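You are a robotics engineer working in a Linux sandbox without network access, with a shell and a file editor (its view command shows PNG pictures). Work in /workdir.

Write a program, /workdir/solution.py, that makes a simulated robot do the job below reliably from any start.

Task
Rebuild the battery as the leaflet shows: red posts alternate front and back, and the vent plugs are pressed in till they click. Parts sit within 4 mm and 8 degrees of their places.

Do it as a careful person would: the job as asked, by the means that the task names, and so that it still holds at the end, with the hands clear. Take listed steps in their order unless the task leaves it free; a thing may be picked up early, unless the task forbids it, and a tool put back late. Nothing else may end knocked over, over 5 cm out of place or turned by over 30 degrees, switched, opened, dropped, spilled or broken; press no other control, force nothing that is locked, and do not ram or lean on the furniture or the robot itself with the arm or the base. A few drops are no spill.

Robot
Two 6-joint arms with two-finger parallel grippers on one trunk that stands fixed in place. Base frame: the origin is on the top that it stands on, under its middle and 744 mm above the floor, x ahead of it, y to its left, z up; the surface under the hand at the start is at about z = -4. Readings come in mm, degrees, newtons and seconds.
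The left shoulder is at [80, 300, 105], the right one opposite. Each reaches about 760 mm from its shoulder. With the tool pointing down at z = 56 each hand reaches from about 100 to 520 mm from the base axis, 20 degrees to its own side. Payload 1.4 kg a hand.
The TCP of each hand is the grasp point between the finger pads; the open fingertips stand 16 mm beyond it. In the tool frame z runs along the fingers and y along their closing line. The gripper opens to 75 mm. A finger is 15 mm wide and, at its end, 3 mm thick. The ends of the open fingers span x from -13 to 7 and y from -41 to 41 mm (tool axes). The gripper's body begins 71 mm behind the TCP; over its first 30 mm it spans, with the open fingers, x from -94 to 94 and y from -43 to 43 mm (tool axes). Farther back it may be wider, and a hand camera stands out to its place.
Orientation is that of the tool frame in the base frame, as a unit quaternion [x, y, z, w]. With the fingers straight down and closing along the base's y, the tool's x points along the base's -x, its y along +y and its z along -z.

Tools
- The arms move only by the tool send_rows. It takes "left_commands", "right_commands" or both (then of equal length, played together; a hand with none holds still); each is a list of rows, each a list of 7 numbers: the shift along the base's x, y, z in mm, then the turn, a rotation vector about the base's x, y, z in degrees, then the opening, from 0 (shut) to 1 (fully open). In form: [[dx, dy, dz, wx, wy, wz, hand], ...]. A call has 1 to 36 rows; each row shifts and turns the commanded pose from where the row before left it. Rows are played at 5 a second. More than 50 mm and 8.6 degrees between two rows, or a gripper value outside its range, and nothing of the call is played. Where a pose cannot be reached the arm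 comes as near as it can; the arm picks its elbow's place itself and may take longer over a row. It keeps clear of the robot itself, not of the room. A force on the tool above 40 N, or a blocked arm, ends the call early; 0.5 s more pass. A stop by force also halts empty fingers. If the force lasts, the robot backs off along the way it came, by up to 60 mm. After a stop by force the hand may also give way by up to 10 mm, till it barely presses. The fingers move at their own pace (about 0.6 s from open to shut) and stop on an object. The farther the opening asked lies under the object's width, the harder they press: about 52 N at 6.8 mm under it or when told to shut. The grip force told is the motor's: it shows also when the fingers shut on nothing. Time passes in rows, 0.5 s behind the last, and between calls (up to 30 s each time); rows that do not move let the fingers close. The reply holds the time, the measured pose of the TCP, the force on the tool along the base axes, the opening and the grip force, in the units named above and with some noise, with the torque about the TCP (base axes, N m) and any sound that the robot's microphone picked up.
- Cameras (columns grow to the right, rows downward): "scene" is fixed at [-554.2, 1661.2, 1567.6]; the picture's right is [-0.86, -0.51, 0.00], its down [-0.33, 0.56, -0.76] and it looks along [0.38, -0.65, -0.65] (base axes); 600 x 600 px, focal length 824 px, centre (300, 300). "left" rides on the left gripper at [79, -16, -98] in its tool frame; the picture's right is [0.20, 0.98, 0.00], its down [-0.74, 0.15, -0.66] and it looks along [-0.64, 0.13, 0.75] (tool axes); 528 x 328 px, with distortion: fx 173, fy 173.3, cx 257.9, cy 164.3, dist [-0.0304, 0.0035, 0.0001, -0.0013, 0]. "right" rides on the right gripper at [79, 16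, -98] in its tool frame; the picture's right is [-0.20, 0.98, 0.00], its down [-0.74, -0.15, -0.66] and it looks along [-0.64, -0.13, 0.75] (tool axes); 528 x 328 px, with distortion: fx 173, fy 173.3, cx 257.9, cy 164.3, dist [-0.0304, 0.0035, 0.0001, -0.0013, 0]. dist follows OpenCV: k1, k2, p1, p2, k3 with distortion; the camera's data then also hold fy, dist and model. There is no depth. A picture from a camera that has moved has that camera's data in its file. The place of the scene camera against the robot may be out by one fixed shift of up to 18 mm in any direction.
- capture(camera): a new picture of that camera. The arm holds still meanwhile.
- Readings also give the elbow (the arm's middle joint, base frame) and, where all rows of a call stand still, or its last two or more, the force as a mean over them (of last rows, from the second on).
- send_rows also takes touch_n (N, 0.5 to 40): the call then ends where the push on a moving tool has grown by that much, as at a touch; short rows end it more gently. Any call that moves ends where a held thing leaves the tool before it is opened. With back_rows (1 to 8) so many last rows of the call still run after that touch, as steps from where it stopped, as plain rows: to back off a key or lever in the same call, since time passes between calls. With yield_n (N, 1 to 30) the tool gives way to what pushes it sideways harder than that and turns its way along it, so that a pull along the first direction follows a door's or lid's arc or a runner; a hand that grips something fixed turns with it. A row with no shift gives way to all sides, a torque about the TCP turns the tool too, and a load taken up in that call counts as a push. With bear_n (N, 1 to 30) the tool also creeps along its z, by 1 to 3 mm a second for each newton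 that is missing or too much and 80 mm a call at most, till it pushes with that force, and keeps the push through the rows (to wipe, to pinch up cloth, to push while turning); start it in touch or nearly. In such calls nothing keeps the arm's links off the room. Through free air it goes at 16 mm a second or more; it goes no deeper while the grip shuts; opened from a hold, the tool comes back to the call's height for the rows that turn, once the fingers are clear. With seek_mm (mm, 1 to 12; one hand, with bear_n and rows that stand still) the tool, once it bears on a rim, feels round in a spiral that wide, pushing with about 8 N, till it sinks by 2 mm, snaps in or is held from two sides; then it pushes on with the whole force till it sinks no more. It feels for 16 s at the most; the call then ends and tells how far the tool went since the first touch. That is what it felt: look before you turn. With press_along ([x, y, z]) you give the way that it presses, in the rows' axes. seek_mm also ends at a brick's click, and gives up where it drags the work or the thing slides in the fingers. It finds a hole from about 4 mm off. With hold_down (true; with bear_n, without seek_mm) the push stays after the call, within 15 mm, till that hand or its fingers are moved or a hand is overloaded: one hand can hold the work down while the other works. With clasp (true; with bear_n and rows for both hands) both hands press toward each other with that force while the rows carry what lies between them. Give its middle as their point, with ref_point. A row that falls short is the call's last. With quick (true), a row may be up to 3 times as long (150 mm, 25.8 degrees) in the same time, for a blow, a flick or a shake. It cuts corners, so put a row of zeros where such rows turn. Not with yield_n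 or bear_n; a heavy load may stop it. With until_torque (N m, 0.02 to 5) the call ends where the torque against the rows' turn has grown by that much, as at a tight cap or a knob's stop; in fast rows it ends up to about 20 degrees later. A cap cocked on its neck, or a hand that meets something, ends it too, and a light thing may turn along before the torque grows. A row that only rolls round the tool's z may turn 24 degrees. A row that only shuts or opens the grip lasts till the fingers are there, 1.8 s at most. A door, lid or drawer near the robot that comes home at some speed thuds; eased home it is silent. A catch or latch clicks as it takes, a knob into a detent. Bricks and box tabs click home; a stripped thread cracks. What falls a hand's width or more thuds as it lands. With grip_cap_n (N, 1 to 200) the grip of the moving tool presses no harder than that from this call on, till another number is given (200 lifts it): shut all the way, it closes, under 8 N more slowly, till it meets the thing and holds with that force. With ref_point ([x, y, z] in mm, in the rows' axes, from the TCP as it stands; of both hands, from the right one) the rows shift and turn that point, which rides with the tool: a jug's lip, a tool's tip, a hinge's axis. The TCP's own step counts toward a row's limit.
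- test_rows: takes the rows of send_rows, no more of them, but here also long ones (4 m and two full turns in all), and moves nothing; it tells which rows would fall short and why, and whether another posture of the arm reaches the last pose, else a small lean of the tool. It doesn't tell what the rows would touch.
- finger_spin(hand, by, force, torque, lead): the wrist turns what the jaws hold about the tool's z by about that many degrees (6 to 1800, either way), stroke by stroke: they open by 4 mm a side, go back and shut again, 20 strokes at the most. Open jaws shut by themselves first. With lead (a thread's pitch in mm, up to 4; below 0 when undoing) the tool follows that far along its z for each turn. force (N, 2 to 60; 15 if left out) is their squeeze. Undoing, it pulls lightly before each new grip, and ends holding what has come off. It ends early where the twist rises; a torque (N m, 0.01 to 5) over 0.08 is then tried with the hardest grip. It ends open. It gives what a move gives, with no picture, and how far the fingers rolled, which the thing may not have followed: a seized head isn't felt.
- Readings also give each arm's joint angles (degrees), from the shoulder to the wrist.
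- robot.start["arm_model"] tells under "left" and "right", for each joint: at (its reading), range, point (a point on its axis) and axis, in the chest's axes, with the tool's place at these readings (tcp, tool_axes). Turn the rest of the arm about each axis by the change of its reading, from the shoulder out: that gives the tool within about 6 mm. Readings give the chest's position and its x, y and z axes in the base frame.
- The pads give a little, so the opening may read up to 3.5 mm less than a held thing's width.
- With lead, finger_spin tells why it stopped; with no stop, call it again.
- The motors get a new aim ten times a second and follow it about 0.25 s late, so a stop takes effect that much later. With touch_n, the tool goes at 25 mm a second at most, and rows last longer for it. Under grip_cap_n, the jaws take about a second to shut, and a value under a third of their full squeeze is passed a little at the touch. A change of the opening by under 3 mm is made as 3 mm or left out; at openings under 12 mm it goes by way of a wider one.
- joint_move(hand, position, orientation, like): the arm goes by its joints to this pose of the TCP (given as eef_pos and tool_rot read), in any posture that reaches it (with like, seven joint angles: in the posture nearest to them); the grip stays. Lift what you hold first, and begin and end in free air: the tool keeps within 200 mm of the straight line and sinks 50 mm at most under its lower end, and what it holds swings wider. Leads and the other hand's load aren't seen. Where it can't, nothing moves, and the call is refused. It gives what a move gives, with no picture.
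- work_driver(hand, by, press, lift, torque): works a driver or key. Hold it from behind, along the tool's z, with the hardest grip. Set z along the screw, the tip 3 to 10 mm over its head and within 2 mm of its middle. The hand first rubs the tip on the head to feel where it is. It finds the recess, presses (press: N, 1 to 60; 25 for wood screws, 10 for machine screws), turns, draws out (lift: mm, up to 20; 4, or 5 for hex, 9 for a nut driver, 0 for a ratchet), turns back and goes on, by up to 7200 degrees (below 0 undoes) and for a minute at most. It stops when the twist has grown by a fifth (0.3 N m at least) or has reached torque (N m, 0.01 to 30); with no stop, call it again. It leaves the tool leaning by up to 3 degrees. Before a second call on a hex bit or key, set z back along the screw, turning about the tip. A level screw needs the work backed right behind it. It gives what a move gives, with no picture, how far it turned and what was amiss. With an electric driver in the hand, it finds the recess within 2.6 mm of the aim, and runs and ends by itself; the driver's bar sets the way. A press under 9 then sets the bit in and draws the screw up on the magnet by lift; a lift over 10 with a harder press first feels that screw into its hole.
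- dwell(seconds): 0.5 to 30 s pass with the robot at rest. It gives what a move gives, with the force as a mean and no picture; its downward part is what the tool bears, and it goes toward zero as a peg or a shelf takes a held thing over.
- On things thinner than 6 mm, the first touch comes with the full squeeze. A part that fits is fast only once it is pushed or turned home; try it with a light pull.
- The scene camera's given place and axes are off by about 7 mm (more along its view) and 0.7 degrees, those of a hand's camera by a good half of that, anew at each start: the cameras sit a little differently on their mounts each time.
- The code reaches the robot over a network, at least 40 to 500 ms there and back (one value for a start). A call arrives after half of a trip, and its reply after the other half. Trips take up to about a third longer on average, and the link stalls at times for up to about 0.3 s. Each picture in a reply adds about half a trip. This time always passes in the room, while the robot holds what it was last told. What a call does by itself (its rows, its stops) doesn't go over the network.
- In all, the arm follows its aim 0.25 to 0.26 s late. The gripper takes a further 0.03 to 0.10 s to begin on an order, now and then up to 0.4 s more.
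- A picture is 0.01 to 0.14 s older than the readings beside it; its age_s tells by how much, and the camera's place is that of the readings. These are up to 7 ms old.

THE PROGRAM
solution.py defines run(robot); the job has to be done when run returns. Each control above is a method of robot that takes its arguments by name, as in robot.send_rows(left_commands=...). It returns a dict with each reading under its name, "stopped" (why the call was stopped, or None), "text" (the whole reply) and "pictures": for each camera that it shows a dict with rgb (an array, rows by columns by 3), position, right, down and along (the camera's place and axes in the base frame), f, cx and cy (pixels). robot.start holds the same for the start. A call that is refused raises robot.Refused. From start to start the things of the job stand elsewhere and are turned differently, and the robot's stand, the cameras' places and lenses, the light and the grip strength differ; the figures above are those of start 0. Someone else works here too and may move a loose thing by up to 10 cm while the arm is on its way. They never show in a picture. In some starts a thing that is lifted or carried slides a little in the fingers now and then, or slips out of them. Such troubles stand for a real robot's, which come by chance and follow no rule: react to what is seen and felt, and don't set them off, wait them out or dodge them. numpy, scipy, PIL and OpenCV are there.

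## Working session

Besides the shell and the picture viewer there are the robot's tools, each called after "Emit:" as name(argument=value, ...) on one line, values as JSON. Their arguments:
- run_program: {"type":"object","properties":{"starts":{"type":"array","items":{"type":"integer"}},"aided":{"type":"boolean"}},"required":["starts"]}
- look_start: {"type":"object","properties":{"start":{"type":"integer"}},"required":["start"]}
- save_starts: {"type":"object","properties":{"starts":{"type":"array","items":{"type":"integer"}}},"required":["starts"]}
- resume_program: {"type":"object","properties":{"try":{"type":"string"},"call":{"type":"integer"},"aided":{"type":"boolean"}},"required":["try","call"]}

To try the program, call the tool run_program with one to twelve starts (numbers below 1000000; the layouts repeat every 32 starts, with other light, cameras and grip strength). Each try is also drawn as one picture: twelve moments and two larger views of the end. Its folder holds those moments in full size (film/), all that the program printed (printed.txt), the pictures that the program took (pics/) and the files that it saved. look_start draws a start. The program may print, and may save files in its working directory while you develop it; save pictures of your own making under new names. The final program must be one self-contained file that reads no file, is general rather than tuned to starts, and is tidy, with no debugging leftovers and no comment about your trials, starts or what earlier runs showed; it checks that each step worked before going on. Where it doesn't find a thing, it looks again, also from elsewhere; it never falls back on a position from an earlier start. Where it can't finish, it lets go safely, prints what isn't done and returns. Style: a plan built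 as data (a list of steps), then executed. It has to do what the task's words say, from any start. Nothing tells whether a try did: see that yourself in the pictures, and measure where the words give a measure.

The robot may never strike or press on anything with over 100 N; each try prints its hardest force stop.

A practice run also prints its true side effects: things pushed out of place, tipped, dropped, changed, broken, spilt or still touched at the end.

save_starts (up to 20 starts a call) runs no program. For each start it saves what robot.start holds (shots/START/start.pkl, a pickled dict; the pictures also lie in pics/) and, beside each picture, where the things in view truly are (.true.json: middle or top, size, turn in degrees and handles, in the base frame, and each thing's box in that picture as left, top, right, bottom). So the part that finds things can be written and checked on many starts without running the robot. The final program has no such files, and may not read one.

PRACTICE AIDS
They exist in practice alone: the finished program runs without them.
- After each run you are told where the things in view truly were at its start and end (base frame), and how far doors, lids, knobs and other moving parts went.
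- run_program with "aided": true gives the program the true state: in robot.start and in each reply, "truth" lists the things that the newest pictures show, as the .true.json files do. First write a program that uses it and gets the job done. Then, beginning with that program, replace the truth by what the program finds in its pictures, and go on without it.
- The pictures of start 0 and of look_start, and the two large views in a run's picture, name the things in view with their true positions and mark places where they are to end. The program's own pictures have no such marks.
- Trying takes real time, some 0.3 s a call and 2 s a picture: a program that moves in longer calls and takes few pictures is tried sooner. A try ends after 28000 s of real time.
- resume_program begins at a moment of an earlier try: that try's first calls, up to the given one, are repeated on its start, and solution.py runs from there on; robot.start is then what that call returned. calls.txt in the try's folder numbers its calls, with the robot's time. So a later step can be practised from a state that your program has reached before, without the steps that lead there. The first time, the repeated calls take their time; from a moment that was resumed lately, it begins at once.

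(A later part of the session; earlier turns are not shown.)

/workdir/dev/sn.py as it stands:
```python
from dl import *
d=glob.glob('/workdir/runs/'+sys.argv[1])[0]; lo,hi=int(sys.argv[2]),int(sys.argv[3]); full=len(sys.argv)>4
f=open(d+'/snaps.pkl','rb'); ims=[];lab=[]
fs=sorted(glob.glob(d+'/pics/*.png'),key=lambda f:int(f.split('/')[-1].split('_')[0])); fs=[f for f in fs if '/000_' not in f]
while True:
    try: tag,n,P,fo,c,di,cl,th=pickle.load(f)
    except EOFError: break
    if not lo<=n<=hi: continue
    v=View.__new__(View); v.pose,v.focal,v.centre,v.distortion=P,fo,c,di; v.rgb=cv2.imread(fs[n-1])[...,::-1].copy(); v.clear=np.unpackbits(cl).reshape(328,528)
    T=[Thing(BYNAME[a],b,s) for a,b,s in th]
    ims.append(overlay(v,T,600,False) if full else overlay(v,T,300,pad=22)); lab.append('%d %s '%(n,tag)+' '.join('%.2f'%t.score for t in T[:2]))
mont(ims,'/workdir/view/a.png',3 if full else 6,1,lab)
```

Emit:
run_program(starts=[16], aided=true)

```text
start 16: the program crashed; ended at 634 s after 296 calls; force stops 0; side effects: none; picture: runs/013_start16/film.png
truly, at the start (base frame, mm): lead plate pack middle [415.0, 195.0, 49.0], turned 6.0 degrees; lead plate pack middle [141.0, 158.0, 49.0], turned -174.0 degrees; lead plate pack middle [292.0, 130.0, 57.0], turned -37.0 degrees; lead plate pack middle [382.0, -113.0, 49.0], turned 38.0 degrees; lead plate pack middle [118.0, -131.0, 49.0], turned 20.0 degrees; lead plate pack middle [469.0, 239.0, 49.0], turned 175.0 degrees; battery lid middle [434.0, -348.0, 20.0], turned -83.0 degrees; lead link middle [351.0, -4.0, 0.0], turned -30.0 degrees; lead link middle [450.0, -186.0, 0.0], turned 15.0 degrees; lead link middle [231.0, -260.0, 6.0], turned -6.0 degrees; lead link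 middle [169.0, -33.0, 0.0], turned -83.0 degrees; lead link middle [137.0, -350.0, 0.0], turned -167.0 degrees; vent plug middle [329.0, -261.0, 13.0], turned 97.0 degrees; vent plug middle [334.0, -300.0, 13.0], turned 97.0 degrees; vent plug middle [339.0, -340.0, 13.0], turned 97.0 degrees; vent plug middle [343.0, -380.0, 13.0], turned 97.0 degrees
truly, at the end (base frame, mm): lead plate pack middle [402.0, 198.0, 49.0], turned -6.0 degrees; lead plate pack middle [278.0, -100.0, 55.0], turned 97.0 degrees; lead plate pack middle [275.0, -71.0, 55.0], turned -83.0 degrees; lead plate pack middle [462.0, -120.0, 6.0], turned -135.0 degrees; lead plate pack middle [271.0, -42.0, 55.0], turned 96.0 degrees; lead plate pack middle [286.0, -158.0, 55.0], turned 96.0 degrees; battery lid middle [276.0, -87.0, 92.0], turned -84.0 degrees; lead link middle [294.0, -26.0, 100.0], turned 96.0 degrees; lead link middle [451.0, -190.0, 0.0], turned 13.0 degrees; lead link middle [301.0, -83.0, 100.0], turned -83.0 degrees; lead link middle [249.0, -59.0, 100.0], turned -83.0 degrees; lead link middle [137.0, -350.0, 0.0], turned -167.0 degrees; plus terminal cover middle [192.0, -524.0, 5.0], turned 61.0 degrees; vent plug middle [328.0, -261.0, 13.0], turned 97.0 degrees; vent plug middle [333.0, -300.0, 13.0], turned 97.0 degrees; vent plug middle [338.0, -340.0, 13.0], turned 97.0 degrees
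Traceback (most recent call last):
  File "solution.py", line 1566, in run
    m,fin=next_move(W,arms,t,seat,st.entry,()); arm=m.arm; entry=st.entry*fin
                                                    ^^^^^
AttributeError: 'NoneType' object has no attribute 'arm'
```

```bash
cd /workdir/dev; grep -E '==|width|held|entered|down|after|STOP|TEXT' ../runs/013_start16/trace.txt | cut -c1-88 | sed 's/  */ /g' | head -100; python sn.py 013_start16 13 48
```

```text
1/0 t4 == plate pack of cell 1 right 23.00 5.74 True
7/1 t20 width 23.90 [-0.0 0.8 1.4 0.1 -0.2 -0.1] 51.80
8/1 t22 STOP stopped in row 3 (right hand): the held thing left the tool; the commanded 
10/2 t28 held 0.30 [-2.7 -1.1 -1.0 0.8 5.9 2.6]
14/3 t35 held 0.30 [ 1.0 0.9 0.5 -1.0 -0.3 3.0]
16/3 t41 entered (0, 0) [ 0.1 0.8 1.4 -0.2 -0.3 0.1]
17/3 t44 down 35.70 [ 0.8 1.4 1.4 -0.1 -0.5 0.0] [1.0, 1.7, 1.2]
21/4 t48 after 0.08 [ 0.1 -0.7 -0.5 0.8 0.5 0.1]
21/4 t48 == plate pack of cell 2 left 23.00 8.93 True
29/5 t71 width 23.90 [ 0.3 -0.9 2.6 -0.2 0.0 -0.2] 51.80
32/6 t76 held 0.73 [-1.5 0.9 0.1 0.6 1.0 0.0]
35/7 t81 held 0.70 [ 0.0 -0.1 0.1 0.1 0.1 0.1]
39/7 t92 entered (0, 0) [ 1.4 -0.6 -0.0 0.1 -0.2 -0.1]
40/7 t94 down 34.22 [ 1.7 0.2 0.7 0.3 -0.3 -0.0] [1.1, -3.2, -1.7]
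43/8 t98 after 0.82 [-1.0 1.5 -0.6 -0.3 -0.0 -1.3]
43/8 t98 == plate pack of cell 3 right 23.00 5.58 True
51/9 t120 width 23.90 [-0.4 0.8 1.2 0.3 -0.1 0.1] 51.60
54/10 t125 held 0.70 [-0.6 1.6 0.2 0.5 -1.3 -0.2]
58/11 t132 held 0.72 [-0.1 -0.0 0.3 -0.1 0.2 -0.0]
61/11 t140 entered (0, 0) [ 1.5 1.0 0.6 0.1 -0.2 -0.1]
62/11 t143 down 34.19 [ 1.0 0.9 1.4 0.3 -0.3 0.0] [-0.9, -1.0, -4.9]
65/12 t146 after 0.80 [ 0.7 0.3 -0.3 -0.2 0.2 -0.8]
65/12 t146 == plate pack of cell 4 right 23.00 5.68 True
72/13 t162 width 23.90 [-0.2 1.3 2.9 0.6 -0.2 0.1] 52.20
75/14 t169 held 0.65 [-1.3 0.6 0.3 0.8 0.5 -0.2]
79/15 t176 held 0.65 [-0.2 -0.0 0.2 -0.0 0.0 -0.0]
81/15 t181 entered (0, 0) [ 1.0 0.7 -0.5 -0.2 -0.0 0.1]
82/15 t184 down 32.90 [ 0.6 0.8 1.6 -0.1 -0.1 0.1] [1.7, 0.6, -2.3]
85/16 t188 after 0.79 [-0.8 0.1 -0.6 0.2 -0.7 0.3]
85/16 t188 == plate pack of cell 5 left 59.00 10.53 True
93/17 t208 width 58.30 [ 2.3 -0.1 3.8 0.1 -0.8 0.1] 51.70
95/17 t210 STOP stopped in row 1 (left hand): the held thing left the tool; the commande
96/18 t210 held 0.18 [-0.6 5.2 0.5 -2.3 0.1 -1.8]
100/19 t221 held 0.21 [ 0.2 -0.8 0.6 0.7 0.0 -1.6]
104/19 t231 entered (0, 0) [ 0.8 -1.4 -4.3 0.2 0.2 0.1]
105/19 t235 down 1.73 [ 0.2 -1.1 -1.0 -0.1 0.0 -0.1] [0.4, -2.3, 0.6]
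109/20 t240 after 0.15 [-0.7 0.4 -1.3 -0.6 0.0 0.7]
109/20 t240 == plate pack of cell 6 left 23.00 0.95 False
116/21 t258 width 23.60 [ 0.3 -0.3 4.3 -0.3 -0.5 0.1] 52.60
119/22 t264 held 0.68 [1.5 0.5 0.4 0.7 0.1 0.1]
123/23 t271 held 0.70 [ 0.0 -0.1 0.0 0.1 0.1 0.0]
127/23 t280 down 0.00 [ 0.4 -0.5 3.3 -0.3 -0.2 0.1] [1.5, -3.6, -0.9]
130/24 t283 after 0.79 [ 2.4 0.2 -0.6 -0.1 0.1 -0.9]
130/24 t283 == plate pack of cell 6 right 23.00 4.10 True
138/25 t305 width 23.90 [-0.1 0.9 1.7 0.2 0.1 -0.0] 52.20
141/26 t310 held 0.60 [ 0.4 1.3 -0.5 1.2 0.6 0.1]
145/27 t318 held 0.58 [ 0.0 0.0 -0.1 -0.0 -0.0 -0.1]
148/27 t326 entered (0, 0) [ 1.3 0.4 0.8 -0.1 0.1 -0.1]
149/27 t328 down 33.95 [ 1.3 0.8 1.6 -0.0 -0.1 0.1] [1.5, 0.1, -3.7]
152/28 t332 after 0.78 [ 0.5 -2.0 -0.6 0.8 1.1 -0.8]
152/28 t332 == lid right 46.00 3.55 True
159/29 t345 width 45.00 [ 1.8 0.3 3.4 -0.2 -0.6 -0.2] 51.70
162/30 t350 held 0.85 [-0.7 1.2 -0.2 -0.1 -2.9 -0.2]
166/31 t358 held 0.83 [-0.3 0.0 0.0 -0.0 -1.9 -0.0]
169/31 t366 entered (0, 0) [ 1.0 0.0 0.8 0.1 -0.1 -0.1]
170/31 t369 down 0.00 [ 0.1 0.0 7.1 0.3 -0.5 0.0] [3.0, 2.9, 6.5]
173/32 t372 after 0.79 [ 0.7 -1.2 5.9 -0.0 0.7 -0.2]
173/32 t372 == link of cells 1 and 2 right 16.00 4.75 False
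180/33 t386 width 14.90 [-1.5 -0.5 1.1 0.0 0.2 0.1] 51.50
183/34 t393 held 0.80 [ 0.6 0.0 -0.2 -0.1 0.3 0.1]
186/35 t398 held 0.81 [-0.0 -0.1 -0.1 0.8 -0.3 0.3]
190/35 t407 down 0.00 [-0.1 1.2 3.1 0.6 -0.2 0.0] [-0.2, 0.5, -0.9]
193/36 t410 after 0.87 [ 0.4 0.5 1.1 -0.1 -0.3 -0.1]
193/36 t410 == link of cells 1 and 2 left 16.00 5.83 True
201/37 t435 width 14.90 [-0.1 -1.3 2.7 -0.3 0.0 -0.1] 51.20
204/38 t440 held 0.74 [ 1.3 1.0 0.7 -1.0 -2.5 -3.5]
208/39 t448 held 0.72 [-0.1 0.0 0.2 -0.1 -0.1 -0.1]
210/39 t453 entered (0, 0) [-0.5 0.1 -4.9 0.7 0.5 0.0]
211/39 t456 down 0.00 [-0.3 -0.4 0.9 0.1 0.0 0.1] [3.4, -4.9, 4.5]
214/40 t459 after 0.84 [ 0.2 0.1 -0.4 -0.3 -0.0 0.1]
214/40 t459 == link of cells 2 and 3 right 16.00 5.07 True
220/41 t478 width 14.90 [ 2.1 0.6 0.2 0.3 -0.5 -0.3] 51.60
223/42 t482 held 0.67 [ 0.1 -0.6 -0.1 0.5 0.0 -1.5]
226/43 t486 held 0.68 [-0.1 -0.2 0.2 -0.1 -0.1 0.4]
228/43 t492 entered (0, 0) [ 0.7 1.1 -0.2 -0.1 -0.0 -0.2]
229/43 t495 down 0.00 [ 0.9 0.8 1.5 -0.0 -0.1 -0.2] [0.2, 3.0, 1.5]
232/44 t497 after 0.72 [ 1.6 0.2 0.8 -0.3 0.4 0.4]
232/44 t497 == link of cells 3 and 4 right 45.00 5.41 True
239/45 t511 width 43.70 [ 1.7 -0.1 1.2 0.1 0.0 -0.1] 52.00
242/46 t517 held 0.65 [ 0.8 -0.5 -0.7 0.6 -0.9 0.5]
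244/47 t520 held 0.66 [-0.1 -0.0 -0.0 0.4 -0.1 -0.2]
248/47 t530 entered (0, 0) [ 0.3 0.1 0.2 -0.1 0.2 0.2]
249/47 t532 down 0.00 [-0.7 0.8 1.8 0.0 0.2 0.1] [-0.6, 0.1, 0.1]
252/48 t535 after 0.64 [-0.1 -0.1 -0.4 0.0 -0.6 0.5]
252/48 t535 == link of cells 4 and 5 right 45.00 3.80 True
259/49 t551 width 6.20 [ 6.6 7.7 11.8 2.7 -2.1 -0.7] 52.00
262/50 t557 held 0.31 [-5.0 -1.1 -3.3 0.8 -5.8 -2.8]
265/50 t564 TEXT right hand out of reach, approached as far as the arm can: row 3 (row 3
266/51 t564 held 0.37 [-0.8 -0.0 0.3 0.9 1.6 -0.3]
270/51 t574 entered (0, 0) [ 1.4 1.1 10.7 1.3 -1.7 -0.1]
274/51 t584 entered (0, 2.5) [ 1.5 1.5 11.8 1.1 -1.8 0.1]
278/51 t593 entered (0, -2.5) [ 1.1 0.9 11.6 1.0 -1.2 -0.1]
282/51 t603 entered (2, 0) [ 2.8 2.3 10.7 1.1 -1.9 0.3]
286/51 t613 entered (-2, 0) [ 3.8 1.8 11.0 1.1 -1.8 -0.1]
288/51 t618 entered (0, 4.5) [ 5.2 2.5 11.3 1.0 -2.1 -0.1]
292/51 t628 entered (0, -4.5) [ 4.3 2.7 9.6 0.9 -1.8 0.1]
293/51 t631 down 0.00 [ 8.1 3.9 19.0 1.9 -4.0 0.1] [0.8, 1.5, 8.7]
296/52 t634 after 0.23 [ 2.1 -0.0 2.3 -0.0 0.1 0.4]
```

View /workdir/view/a.png

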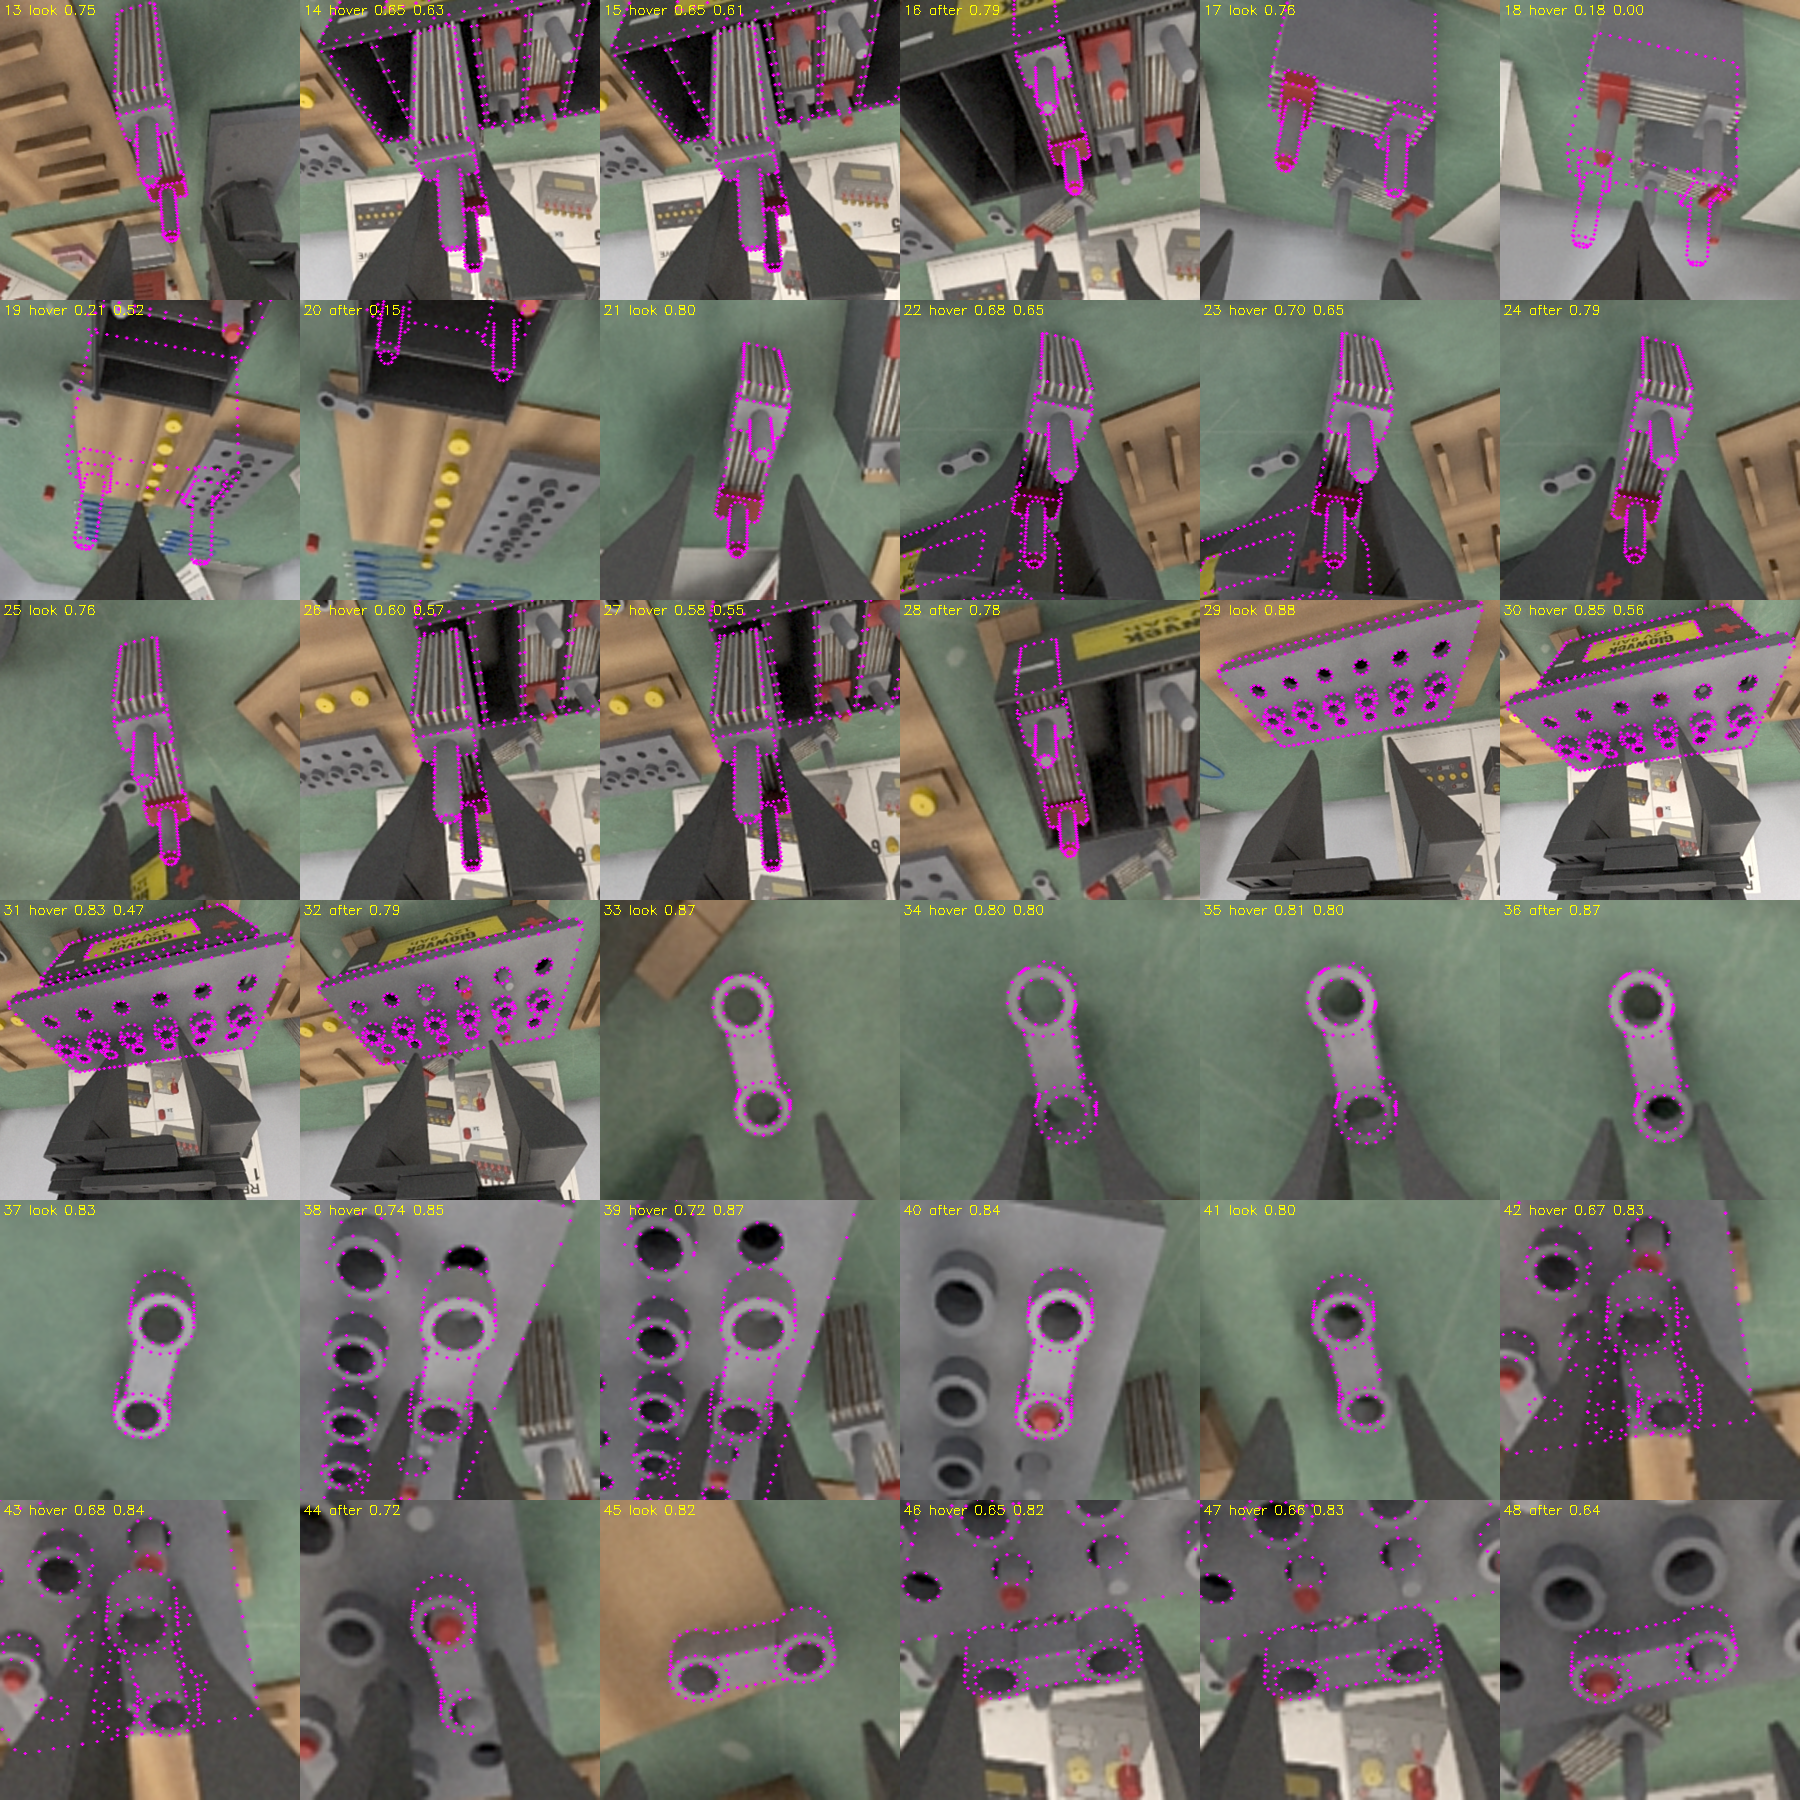

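```bash
cd /workdir/dev; wc -l src/*.py x1.py surv.py harness.py dl.py sn.py; cat src/a_geometry.py src/b_camera.py
```

```text
  172 src/a_geometry.py
  256 src/b_camera.py
  228 src/c_shapes.py
  163 src/d_arm.py
  150 src/e_fit.py
  233 src/f_scene.py
   57 src/g_world.py
  231 src/h_plan.py
   27 src/i_steps.py
   63 x1.py
   16 surv.py
   25 harness.py
  120 dl.py
   12 sn.py
 1753 total
"""Rebuilds the battery: six plate packs, the lid, five links, six vent plugs and the plus cover.

Both hand cameras first survey the bench. The survey calibrates the arms and yields a model of the
bench and its parts. The plan, a list of steps, is then carried out: each part is looked at, taken,
measured in the fingers, set in its place and checked there.
"""
from copy import copy
from dataclasses import dataclass, field

import cv2
import numpy as np
from scipy import ndimage, sparse
from scipy.sparse.csgraph import connected_components
from scipy.spatial import ConvexHull
from scipy.spatial.transform import Rotation

cv2.setNumThreads(1)

# --------------------------------------------------------------------------------------------------
# Geometry and the arms' kinematics (mm and degrees; poses are 4 x 4 matrices in the base frame)
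# --------------------------------------------------------------------------------------------------

SIDE = {"left": 1.0, "right": -1.0}
UP = np.array([0.0, 0.0, 1.0])
TOOL_DOWN = np.diag([-1.0, 1.0, -1.0])
UPPER_ARM, FOREARM, WRIST_DROP = 264.0, np.array([245.0, 0.0, 60.0]), 74.0
WRIST_TO_TCP = np.array([44.0, 0.0, 166.3])
JOINT_LOW = np.array([-140.0, -86.0, 4.0, -86.0, -86.0, -116.5])
JOINT_HIGH = np.array([140.0, 116.0, 173.0, 87.0, 86.0, 116.5])
HIGH = np.array([0.0, -5.0, 85.0, 80.0, 0.0, 0.0])
FULL_OPENING = 75.0
AREA = np.array([[-180.0, -900.0], [810.0, 990.0]])


def turn(axis, degrees):
    """Rotation matrices about a coordinate axis (0, 1 or 2), for one angle or an array of them."""
    angle = np.radians(degrees)
    i, j = (axis + 1) % 3, (axis + 2) % 3
    rot = np.zeros(np.shape(angle) + (3, 3))
    rot[..., axis, axis] = 1.0
    rot[..., i, i] = rot[..., j, j] = np.cos(angle)
    rot[..., j, i] = np.sin(angle)
    rot[..., i, j] = -rot[..., j, i]
    return rot


def pose(rot=np.eye(3), place=(0.0, 0.0, 0.0)):
    out = np.zeros(np.broadcast_shapes(np.shape(rot)[:-2], np.shape(place)[:-1]) + (4, 4))
    out[..., :3, :3], out[..., :3, 3], out[..., 3, 3] = rot, place, 1.0
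    return out


def shift(x=0.0, y=0.0, z=0.0):
    return pose(place=(x, y, z))


def lifted(frame, height):
    return pose(frame[..., :3, :3], frame[..., :3, 3] + np.multiply.outer(height, UP))


def inv(frame):
    return np.linalg.inv(frame)


def apply(frame, points):
    """Points (n x 3) given in a frame, or in each of several frames, in the outer axes."""
    return np.asarray(points) @ np.swapaxes(frame[..., :3, :3], -1, -2) + frame[..., None, :3, 3]


def norm(vectors):
    return np.sqrt(np.sum(np.square(vectors), axis=-1))


def unit(vectors):
    return vectors / np.maximum(norm(vectors), 1e-9)[..., None]


def wrap(degrees):
    return (degrees + 180.0) % 360.0 - 180.0


def heading(vector):
    return np.degrees(np.arctan2(vector[..., 1], vector[..., 0]))


def angle_between(a, b):
    return np.degrees(np.arccos(np.clip(np.sum(a * b, axis=-1), -1.0, 1.0)))


def to_rotvec(rot):
    return np.degrees(Rotation.from_matrix(rot).as_rotvec())


def from_rotvec(vector):
    return Rotation.from_rotvec(np.radians(vector)).as_matrix()


def nudged(frame, step):
    """The frame shifted and turned about its own origin by a 6-vector in base axes."""
    step = np.asarray(step, float)
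    return pose(from_rotvec(step[..., 3:]) @ frame[..., :3, :3], frame[..., :3, 3] + step[..., :3])


def difference(a, b):
    """The 6-vector that nudges frame b onto frame a."""
    turned = to_rotvec(a[..., :3, :3] @ np.swapaxes(b[..., :3, :3], -1, -2))
    return np.concatenate([a[..., :3, 3] - b[..., :3, 3], turned], axis=-1)


def cross_matrices(vectors):
    return np.cross(np.eye(3), vectors[..., None, :])


def arm_base(hand):
    return np.array([60.0, 300.0 * SIDE[hand], 105.0])


def arm_chain(hand, joints):
    """For joint angles (... x 6): a point on each joint's axis, the axes, and the tool's pose."""
    q = np.moveaxis(np.asarray(joints, float), -1, 0)
    swing = turn(2, q[0])
    shoulder = arm_base(hand) + 20.0 * swing[..., 0]
    elbow = shoulder + UPPER_ARM * (swing @ turn(1, q[1]))[..., 2]
    knuckle = elbow + swing @ turn(1, q[1] + q[2] - 90.0) @ FOREARM
    pitched = swing @ turn(1, q[1] + q[2] + q[3] - 180.0)
    wrist = knuckle - WRIST_DROP * pitched[..., 2]
    leaned = pitched @ turn(0, q[4])
    tool = leaned @ turn(2, q[5]) @ TOOL_DOWN
    points = [shoulder - 20.0 * swing[..., 0], shoulder, elbow, knuckle, wrist, wrist]
    axes = [swing[..., 2], swing[..., 1], swing[..., 1], swing[..., 1], pitched[..., 0], leaned[..., 2]]
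    return np.stack(points, -2), np.stack(axes, -2), pose(tool, wrist + tool @ WRIST_TO_TCP)


def forward(hand, joints):
    return arm_chain(hand, joints)[2]


def inverse(hand, tool):
    """Joint angles for one tool pose or an array of them; NaN beyond the arm's length."""
    rot = tool[..., :3, :3]
    wrist = tool[..., :3, 3] - rot @ WRIST_TO_TCP - arm_base(hand)
    swing = heading(wrist)
    rest = turn(2, -swing) @ rot @ TOOL_DOWN
    pitch = np.arctan2(rest[..., 0, 2], rest[..., 2, 2])
    lean = np.degrees(np.arcsin(np.clip(-rest[..., 1, 2], -1.0, 1.0)))
    roll = np.degrees(np.arctan2(rest[..., 1, 0], rest[..., 1, 1]))
    out = norm(wrist[..., :2]) - 20.0 + WRIST_DROP * np.sin(pitch)
    rise = wrist[..., 2] + WRIST_DROP * np.cos(pitch)
    fore, span = norm(FOREARM), np.hypot(out, rise)
    span = np.where((span > 40.0) & (span < UPPER_ARM + fore - 1.0), span, np.nan)
    shoulder = np.degrees(np.arctan2(out, rise)
                          - np.arccos((UPPER_ARM ** 2 + span ** 2 - fore ** 2) / (2 * UPPER_ARM * span)))
    elbow = 180.0 + np.degrees(np.arctan2(FOREARM[2], FOREARM[0])
                               - np.arccos((UPPER_ARM ** 2 + fore ** 2 - span ** 2) / (2 * UPPER_ARM * fore)))
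    return np.stack([swing, shoulder, elbow, np.degrees(pitch) + 180.0 - shoulder - elbow, lean, roll], -1)


def joint_margin(joints):
    """Degrees left to the nearest joint limit; far below zero where there is no solution."""
    return np.nan_to_num(np.minimum(joints - JOINT_LOW, JOINT_HIGH - joints), nan=-999.0).min(axis=-1)


def gravity_torques(points, axes, tool, load):
    """Torques (N m) of the links' weight, and of a load (kg) at the TCP, about the joints."""
    masses = np.array([1.24, 0.85, 0.46, 0.35, 0.7, load])
    shoulder, elbow, knuckle, wrist = (points[..., k, :] for k in (1, 2, 3, 4))
    centres = np.stack([(shoulder + elbow) / 2, (elbow + knuckle) / 2, (knuckle + 3 * wrist) / 4, wrist,
                        wrist + tool[..., :3, :3] @ [8.0, 0.0, 70.0], tool[..., :3, 3]], -2)
    carried = masses * (np.arange(6)[None, :] + 1 >= np.arange(6)[:, None])
    lever = carried @ centres - carried.sum(1)[:, None] * points
    return 0.00981 * (lever[..., 0] * axes[..., 1] - lever[..., 1] * axes[..., 0])


# --------------------------------------------------------------------------------------------------
# Pictures and the calibration of the arms
# --------------------------------------------------------------------------------------------------


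class View:
    """A picture of a hand camera, with the joint readings it was taken at and its true pose."""

    def __init__(self, hand, picture, calibration, load):
        self.hand, self.rgb, self.load = hand, np.asarray(picture["rgb"], np.uint8), load
        self.focal = np.array([picture["f"], picture.get("fy", picture["f"])])
        self.centre = np.array([picture["cx"], picture["cy"]])
        self.distortion = np.array(picture.get("dist", np.zeros(5)), float)
        self.joints = inverse(hand, told_camera_pose(picture) @ inv(calibration.told_mount))
        self.pose = calibration.true_tool(self.joints, load) @ calibration.mount
        self.clear = np.ones(self.rgb.shape[:2], np.uint8)
        self.light = bench_light(self.rgb)

    def project(self, points):
        """Pixel coordinates of points in the base frame."""
        local = (points - self.pose[:3, 3]) @ self.pose[:3, :3]
        depth = np.maximum(local[..., 2], 1e-3)
        x, y = local[..., 0] / depth, local[..., 1] / depth
        k1, k2, p1, p2, _ = self.distortion
        r2 = np.minimum(x * x + y * y, 6.0)
        gain = 1.0 + r2 * (k1 + k2 * r2) + 2 * (p1 * np.clip(y, -3, 3) + p2 * np.clip(x, -3, 3))
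        return np.stack([x * gain + p2 * r2, y * gain + p1 * r2], -1) * self.focal + self.centre

    def rays(self, pixels):
        """Unit directions, in the base frame, of the rays through pixels (n x 2)."""
        matrix = np.array([[self.focal[0], 0, self.centre[0]], [0, self.focal[1], self.centre[1]], [0, 0, 1]])
        flat = cv2.undistortPoints(np.asarray(pixels, float).reshape(-1, 1, 2), matrix, self.distortion)[:, 0]
        return unit(np.column_stack([flat, np.ones(len(flat))]) @ self.pose[:3, :3].T)


def told_camera_pose(picture):
    axes = np.column_stack([picture["right"], picture["down"], picture["along"]])
    return pose(Rotation.from_matrix(axes).as_matrix(), picture["position"])


def sample(image, pixels, how=cv2.INTER_LINEAR):
    """The image's values at pixel coordinates (... x 2); zero outside it."""
    flat = np.clip(pixels, -9, 9999).astype(np.float32).reshape(-1, 2)
    count = len(flat)
    padded = np.zeros(((count // 256 + 1) * 256, 2), np.float32)
    padded[:count] = flat
    values = cv2.remap(image, padded.reshape(-1, 256, 2), None, how)
    return values.reshape((-1,) + image.shape[2:])[:count].reshape(pixels.shape[:-1] + image.shape[2:])


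class Calibration:
    """How one arm's true joint angles and its camera's mount differ from what the robot tells."""

    SAG = np.array([0.0, 0.045, 0.08, 0.4, 0.9, 0.8])
    SPREAD = np.ravel([[3.0, 3.0, 3.0, 0.3, 0.3, 0.3],          # the camera's mount
                       [1.5, 1.5, 1.5, 3.0, 3.0, 3.0],          # the joints' zeros
                       [0.01, 0.05, 0.05, 0.4, 0.4, 0.4],       # their sag, in degrees for each N m
                       [15.0, 6.0, 6.0, 1.2, 1.2, 0.01]])       # the arm's foot

    def __init__(self, hand, start):
        model = start["arm_model"][hand]
        tool = pose(Rotation.from_matrix(np.transpose(model["tool_axes"])).as_matrix(), start[hand + "_eef_pos"])
        self.hand = hand
        self.told_mount = inv(tool) @ told_camera_pose(start["pictures"][hand])
        self.errors = np.zeros(len(self.SPREAD))

    @property
    def mount(self):
        return nudged(self.told_mount, self.errors[:6])

    @property
    def foot(self):
        base = pose(place=arm_base(self.hand))
        return nudged(base, self.errors[18:]) @ inv(base)

    def joint_errors(self, joints, load):
        torques = gravity_torques(*arm_chain(self.hand, joints), load)
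        return self.errors[6:12] + (self.SAG + self.errors[12:18]) * torques

    def true_tool(self, joints, load=0.0):
        return self.foot @ forward(self.hand, joints + self.joint_errors(joints, load))

    def links(self, joints):
        return apply(self.foot, link_balls(self.hand, joints + self.errors[6:12]))

    def reading_for(self, tool, load=0.0):
        """The joint readings at which the tool truly has this pose (or these); NaN beyond reach."""
        joints = inverse(self.hand, inv(self.foot) @ tool)
        return joints - self.joint_errors(joints - self.errors[6:12], load)

    def camera_and_slopes(self, view, slack):
        """The camera's pose, and how it moves with the errors and with the joints' slack in this view."""
        points, axes, tool = arm_chain(self.hand, view.joints + self.joint_errors(view.joints, view.load) + slack)
        torques = gravity_torques(points, axes, tool, view.load)
        points, axes, tool = apply(self.foot, points), axes @ self.foot[:3, :3].T, self.foot @ tool
        camera = tool @ self.mount
        by_foot = np.eye(6)
        by_foot[:3, 3:] = np.radians(cross_matrices(points[0] - camera[:3, 3]))
        by_joint = np.vstack([np.radians(np.cross(axes, camera[:3, 3] - points)).T, axes.T])
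        by_mount = np.kron(np.eye(2), tool[:3, :3])
        return camera, np.hstack([by_mount, by_joint, by_joint * torques, by_foot]), by_joint


def laid_flat(view, corner, size, cell, colours):
    """The picture's brightness on a grid on the bench (rows along y), and where it has these colours."""
    x, y = np.meshgrid(*(corner[k] + np.arange(size[k], dtype=np.float32) * cell for k in (0, 1)))
    pixels = view.project(np.stack([x, y, 0 * x], -1)).astype(np.float32)
    flat = cv2.remap(cv2.cvtColor(view.rgb, cv2.COLOR_RGB2GRAY), pixels, None, cv2.INTER_CUBIC,
                     borderMode=cv2.BORDER_REPLICATE)
    plain = colour_classes(cv2.blur(view.rgb, (3, 3)), view.light)[..., colours].sum(2) > 0.4
    plain = cv2.morphologyEx(view.clear * plain, cv2.MORPH_CLOSE, np.ones((4, 4)))
    return flat, cv2.remap(plain, pixels, None, cv2.INTER_NEAREST)


def bench_features(view, cell=1.8, half=210):
    """SIFT features of the bench and its boards: their places and descriptors."""
    corner = view.pose[:2, 3] - half * cell
    flat, usable = laid_flat(view, corner, (2 * half, 2 * half), cell, [GREEN, WOOD])
    sift = cv2.SIFT_create(0, contrastThreshold=0.004, enable_precise_upscale=True)
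    keys = {key.pt: key for key in sift.detect(flat, cv2.erode(usable, np.ones((3, 3)))) if key.size < 14}
    keys = sorted(keys.values(), key=lambda key: -key.response)[:1000]
    if len(keys) < 10:
        return np.zeros((0, 3)), np.zeros((0, 128), np.float32)
    for key in keys:
        key.angle = 0.0
    keys, descriptors = sift.compute(flat, keys)
    places = np.array([key.pt for key in keys]) * cell + corner
    return np.column_stack([places, np.zeros(len(places))]), np.sqrt(descriptors / descriptors.sum(1, keepdims=True))


def match_features(a, b, rays_a, rays_b, reach):
    """Index pairs of features that look alike and agree with one relative pose of the two cameras."""
    none = np.zeros((0, 2), int)
    if min(len(rays_a), len(rays_b)) < 10:
        return none
    likeness = a[1] @ b[1].T
    first, second = np.arange(len(likeness)), likeness.argmax(1)
    best = likeness[first, second]
    mutual = likeness.max(0)[second] <= best
    likeness[first, second] = 0.0
    good = mutual & (best > 0.88) & (1 - best < 0.6 * (1 - likeness.max(1))) & (norm(a[0] - b[0][second]) < reach)
    first, second = first[good], second[good]
    if len(first) < 12:
        return none
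    _, agree = cv2.findEssentialMat(rays_a[first, :2] / rays_a[first, 2:], rays_b[second, :2] / rays_b[second, 2:],
                                    np.eye(3), cv2.USAC_FAST, 0.99, 0.006, 300)
    return none if agree is None or agree.sum() < 12 else np.column_stack([first, second])[agree.ravel() > 0]


def feature_tracks(views):
    """Sightings of points seen in several views: the view, the point and the ray in camera axes."""
    features = [bench_features(view) for view in views]
    rays = [unit(apply(inv(view.pose), found[0])) for view, found in zip(views, features)]
    starts = np.cumsum([0] + [len(r) for r in rays])
    pairs = []
    for a in range(len(views)):
        for b in range(a):
            apart = norm(views[a].pose[:3, 3] - views[b].pose[:3, 3])
            if apart < 450.0:
                matches = match_features(features[a], features[b], rays[a], rays[b], 80.0 + 0.6 * apart)
                pairs.append(matches + [starts[a], starts[b]])
    pairs = np.vstack(pairs)
    graph = sparse.coo_matrix((np.ones(len(pairs)), pairs.T), (starts[-1], starts[-1]))
    track = connected_components(graph, directed=False)[1]
    view = np.repeat(np.arange(len(views)), np.diff(starts))
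    sightings = np.bincount(track)
    distinct = np.bincount(np.unique(track * len(views) + view) // len(views))
    keep = ((sightings >= 3) & (sightings == distinct))[track]
    return view[keep], np.unique(track[keep], return_inverse=True)[1], np.vstack(rays)[keep]


def patch_tracks(views, cell=1.5, window=25):
    """Sightings of patches of the bare bench, found by matching each view with the mean of all."""
    size, reach = np.ceil((AREA[1] - AREA[0]) / cell).astype(int), 380.0
    total, weights, pieces = np.zeros(size[::-1], np.float32), np.zeros(size[::-1], np.float32), []
    for view in views:
        low, high = (np.clip((view.pose[:2, 3] + way - AREA[0]) // cell, 0, size).astype(int) for way in (-reach, reach))
        flat, bare = laid_flat(view, AREA[0] + low * cell, high - low, cell, [GREEN])
        bare = cv2.erode(bare, np.ones((5, 5))).astype(np.float32)
        logs = np.log(flat.astype(np.float32) + 6.0)
        smooth = cv2.GaussianBlur(logs * bare, (0, 0), 4.0) / (cv2.GaussianBlur(bare, (0, 0), 4.0) + 1e-6)
        grain = cv2.GaussianBlur(np.clip(1500.0 * (logs - smooth), -120, 120) * bare, (0, 0), 0.8)
        region = np.s_[low[1]:high[1], low[0]:high[0]]
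        total[region] += grain
        weights[region] += bare
        pieces.append((low, region, (grain + 128.5).astype(np.uint8), cv2.blur(bare, (window, window)) > 0.9))
    mean = (total / np.maximum(weights, 1.0) + 128.5).astype(np.uint8)
    patches = cv2.goodFeaturesToTrack(mean, 1200, 1e-4, 14, mask=(weights > 3.5).astype(np.uint8), blockSize=15)[:, 0]
    sightings = []
    for k, (view, (low, region, grain, bare)) in enumerate(zip(views, pieces)):
        which = np.flatnonzero(sample(bare.astype(np.uint8), patches - low, cv2.INTER_NEAREST))
        if len(which):
            before = (patches[which] - low).astype(np.float32)
            after = cv2.calcOpticalFlowPyrLK(mean[region].copy(), grain, before, None, winSize=(window, window),
                                             maxLevel=1)[0]
            around = np.mgrid[-10:11:2, -10:11:2].reshape(2, -1).T
            a, b = (sample(image, at[:, None] + around) - 128.0 for image, at in ((mean[region], before), (grain, after)))
            good = (np.sum(unit(a) * unit(b), 1) > 0.55) & (norm(after - before) < 5.0)
            places = np.column_stack([(after[good] + low) * cell + AREA[0], np.zeros(good.sum())])
            sightings.append((np.full(good.sum(), k), which[good], unit(apply(inv(view.pose), places))))
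    view, patch, ray = map(np.concatenate, zip(*sightings))
    return view, np.unique(patch, return_inverse=True)[1], ray


def adjust(views, calibrations, tracks, scales, flatness, slack_spread=0.12):
    """Bundle adjustment of the arms' errors on points within flatness of the bench, which becomes z = 0."""
    view, point, ray = tracks
    count, size = point.max() + 1, len(Calibration.SPREAD)
    block = {hand: slice(k * size, (k + 1) * size) for k, hand in enumerate(SIDE)}
    stiffness = np.concatenate([Calibration.SPREAD, Calibration.SPREAD, np.full(6 * len(views), slack_spread)]) ** -2.0
    state = np.concatenate([*(calibrations[hand].errors for hand in SIDE), np.zeros(6 * len(views))])
    rows = np.arange(len(view) + 1)
    places = None
    for scale in scales:
        slopes = np.zeros((len(views), 6, len(state)))
        for k, each in enumerate(views):
            own = slice(2 * size + 6 * k, 2 * size + 6 * k + 6)
            calibrations[each.hand].errors = state[block[each.hand]].copy()
            each.pose, slopes[k, :, block[each.hand]], slopes[k, :, own] = \
                calibrations[each.hand].camera_and_slopes(each, state[own])
        slopes = slopes.reshape(-1, len(state))
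        cameras = np.array([each.pose for each in views])[view]
        seen = np.einsum("nij,nj->ni", cameras[:, :3, :3], ray)
        if scale > 4.0 or places is None:
            across = np.eye(3) - seen[:, :, None] * seen[:, None, :]
            left, right = np.tile(np.diag([1e-6, 1e-6, flatness ** -2]), (count, 1, 1)), np.zeros((count, 3, 1))
            np.add.at(left, point, across)
            np.add.at(right, point, across @ cameras[:, :3, 3:])
            places = np.linalg.solve(left, right)[..., 0]
        offset = places[point] - cameras[:, :3, 3]
        toward = unit(offset)
        miss = 200.0 * norm(toward - seen)
        weight = (500.0 / np.sqrt(1.0 + (miss / scale) ** 2) / max(1.0, scale))[:, None, None]
        by_place = weight * (np.eye(3) - toward[:, :, None] * toward[:, None, :]) / norm(offset)[:, None, None]
        by_camera = np.concatenate([-by_place, weight * np.radians(cross_matrices(seen))], 2)
        residual = ((toward - seen) * weight[:, 0]).ravel()
        curvature = np.tile(np.diag([1e-3, 1e-3, flatness ** -2]), (count, 1, 1))
        np.add.at(curvature, point, by_place.transpose(0, 2, 1) @ by_place)
        softness = sparse.bsr_matrix((np.linalg.inv(curvature), np.arange(count), np.arange(count + 1))).tocsr()
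        by_place = sparse.bsr_matrix((by_place, point, rows), (3 * len(view), 3 * count)).tocsr()
        by_camera = sparse.bsr_matrix((by_camera, view, rows), (3 * len(view), 6 * len(views))).tocsr()
        coupling, pull = by_camera.T @ by_place, by_place.T @ residual + (places * UP).ravel() / flatness ** 2
        normal = slopes.T @ (by_camera.T @ by_camera - coupling @ softness @ coupling.T).toarray() @ slopes
        gradient = slopes.T @ (by_camera.T @ residual - coupling @ (softness @ pull))
        step = -np.linalg.solve(normal + np.diag(stiffness), gradient + stiffness * state)
        state += step
        places -= (softness @ (pull + coupling.T @ (slopes @ step))).reshape(-1, 3)
    adjust.debug = (state, miss, view, normal + np.diag(stiffness), places)


def calibrate(views, calibrations):
    """Finds the arms' errors from views of the bench, and sets the views' poses."""
    adjust(views, calibrations, feature_tracks(views), (20.0, 10.0, 5.0, 3.0, 2.0, 1.0, 1.0, 0.6, 0.6, 0.6), 8.0)
    for _ in range(2):
        adjust(views, calibrations, patch_tracks(views), (2.0, 1.0, 0.5, 0.4, 0.4), 0.5)
```

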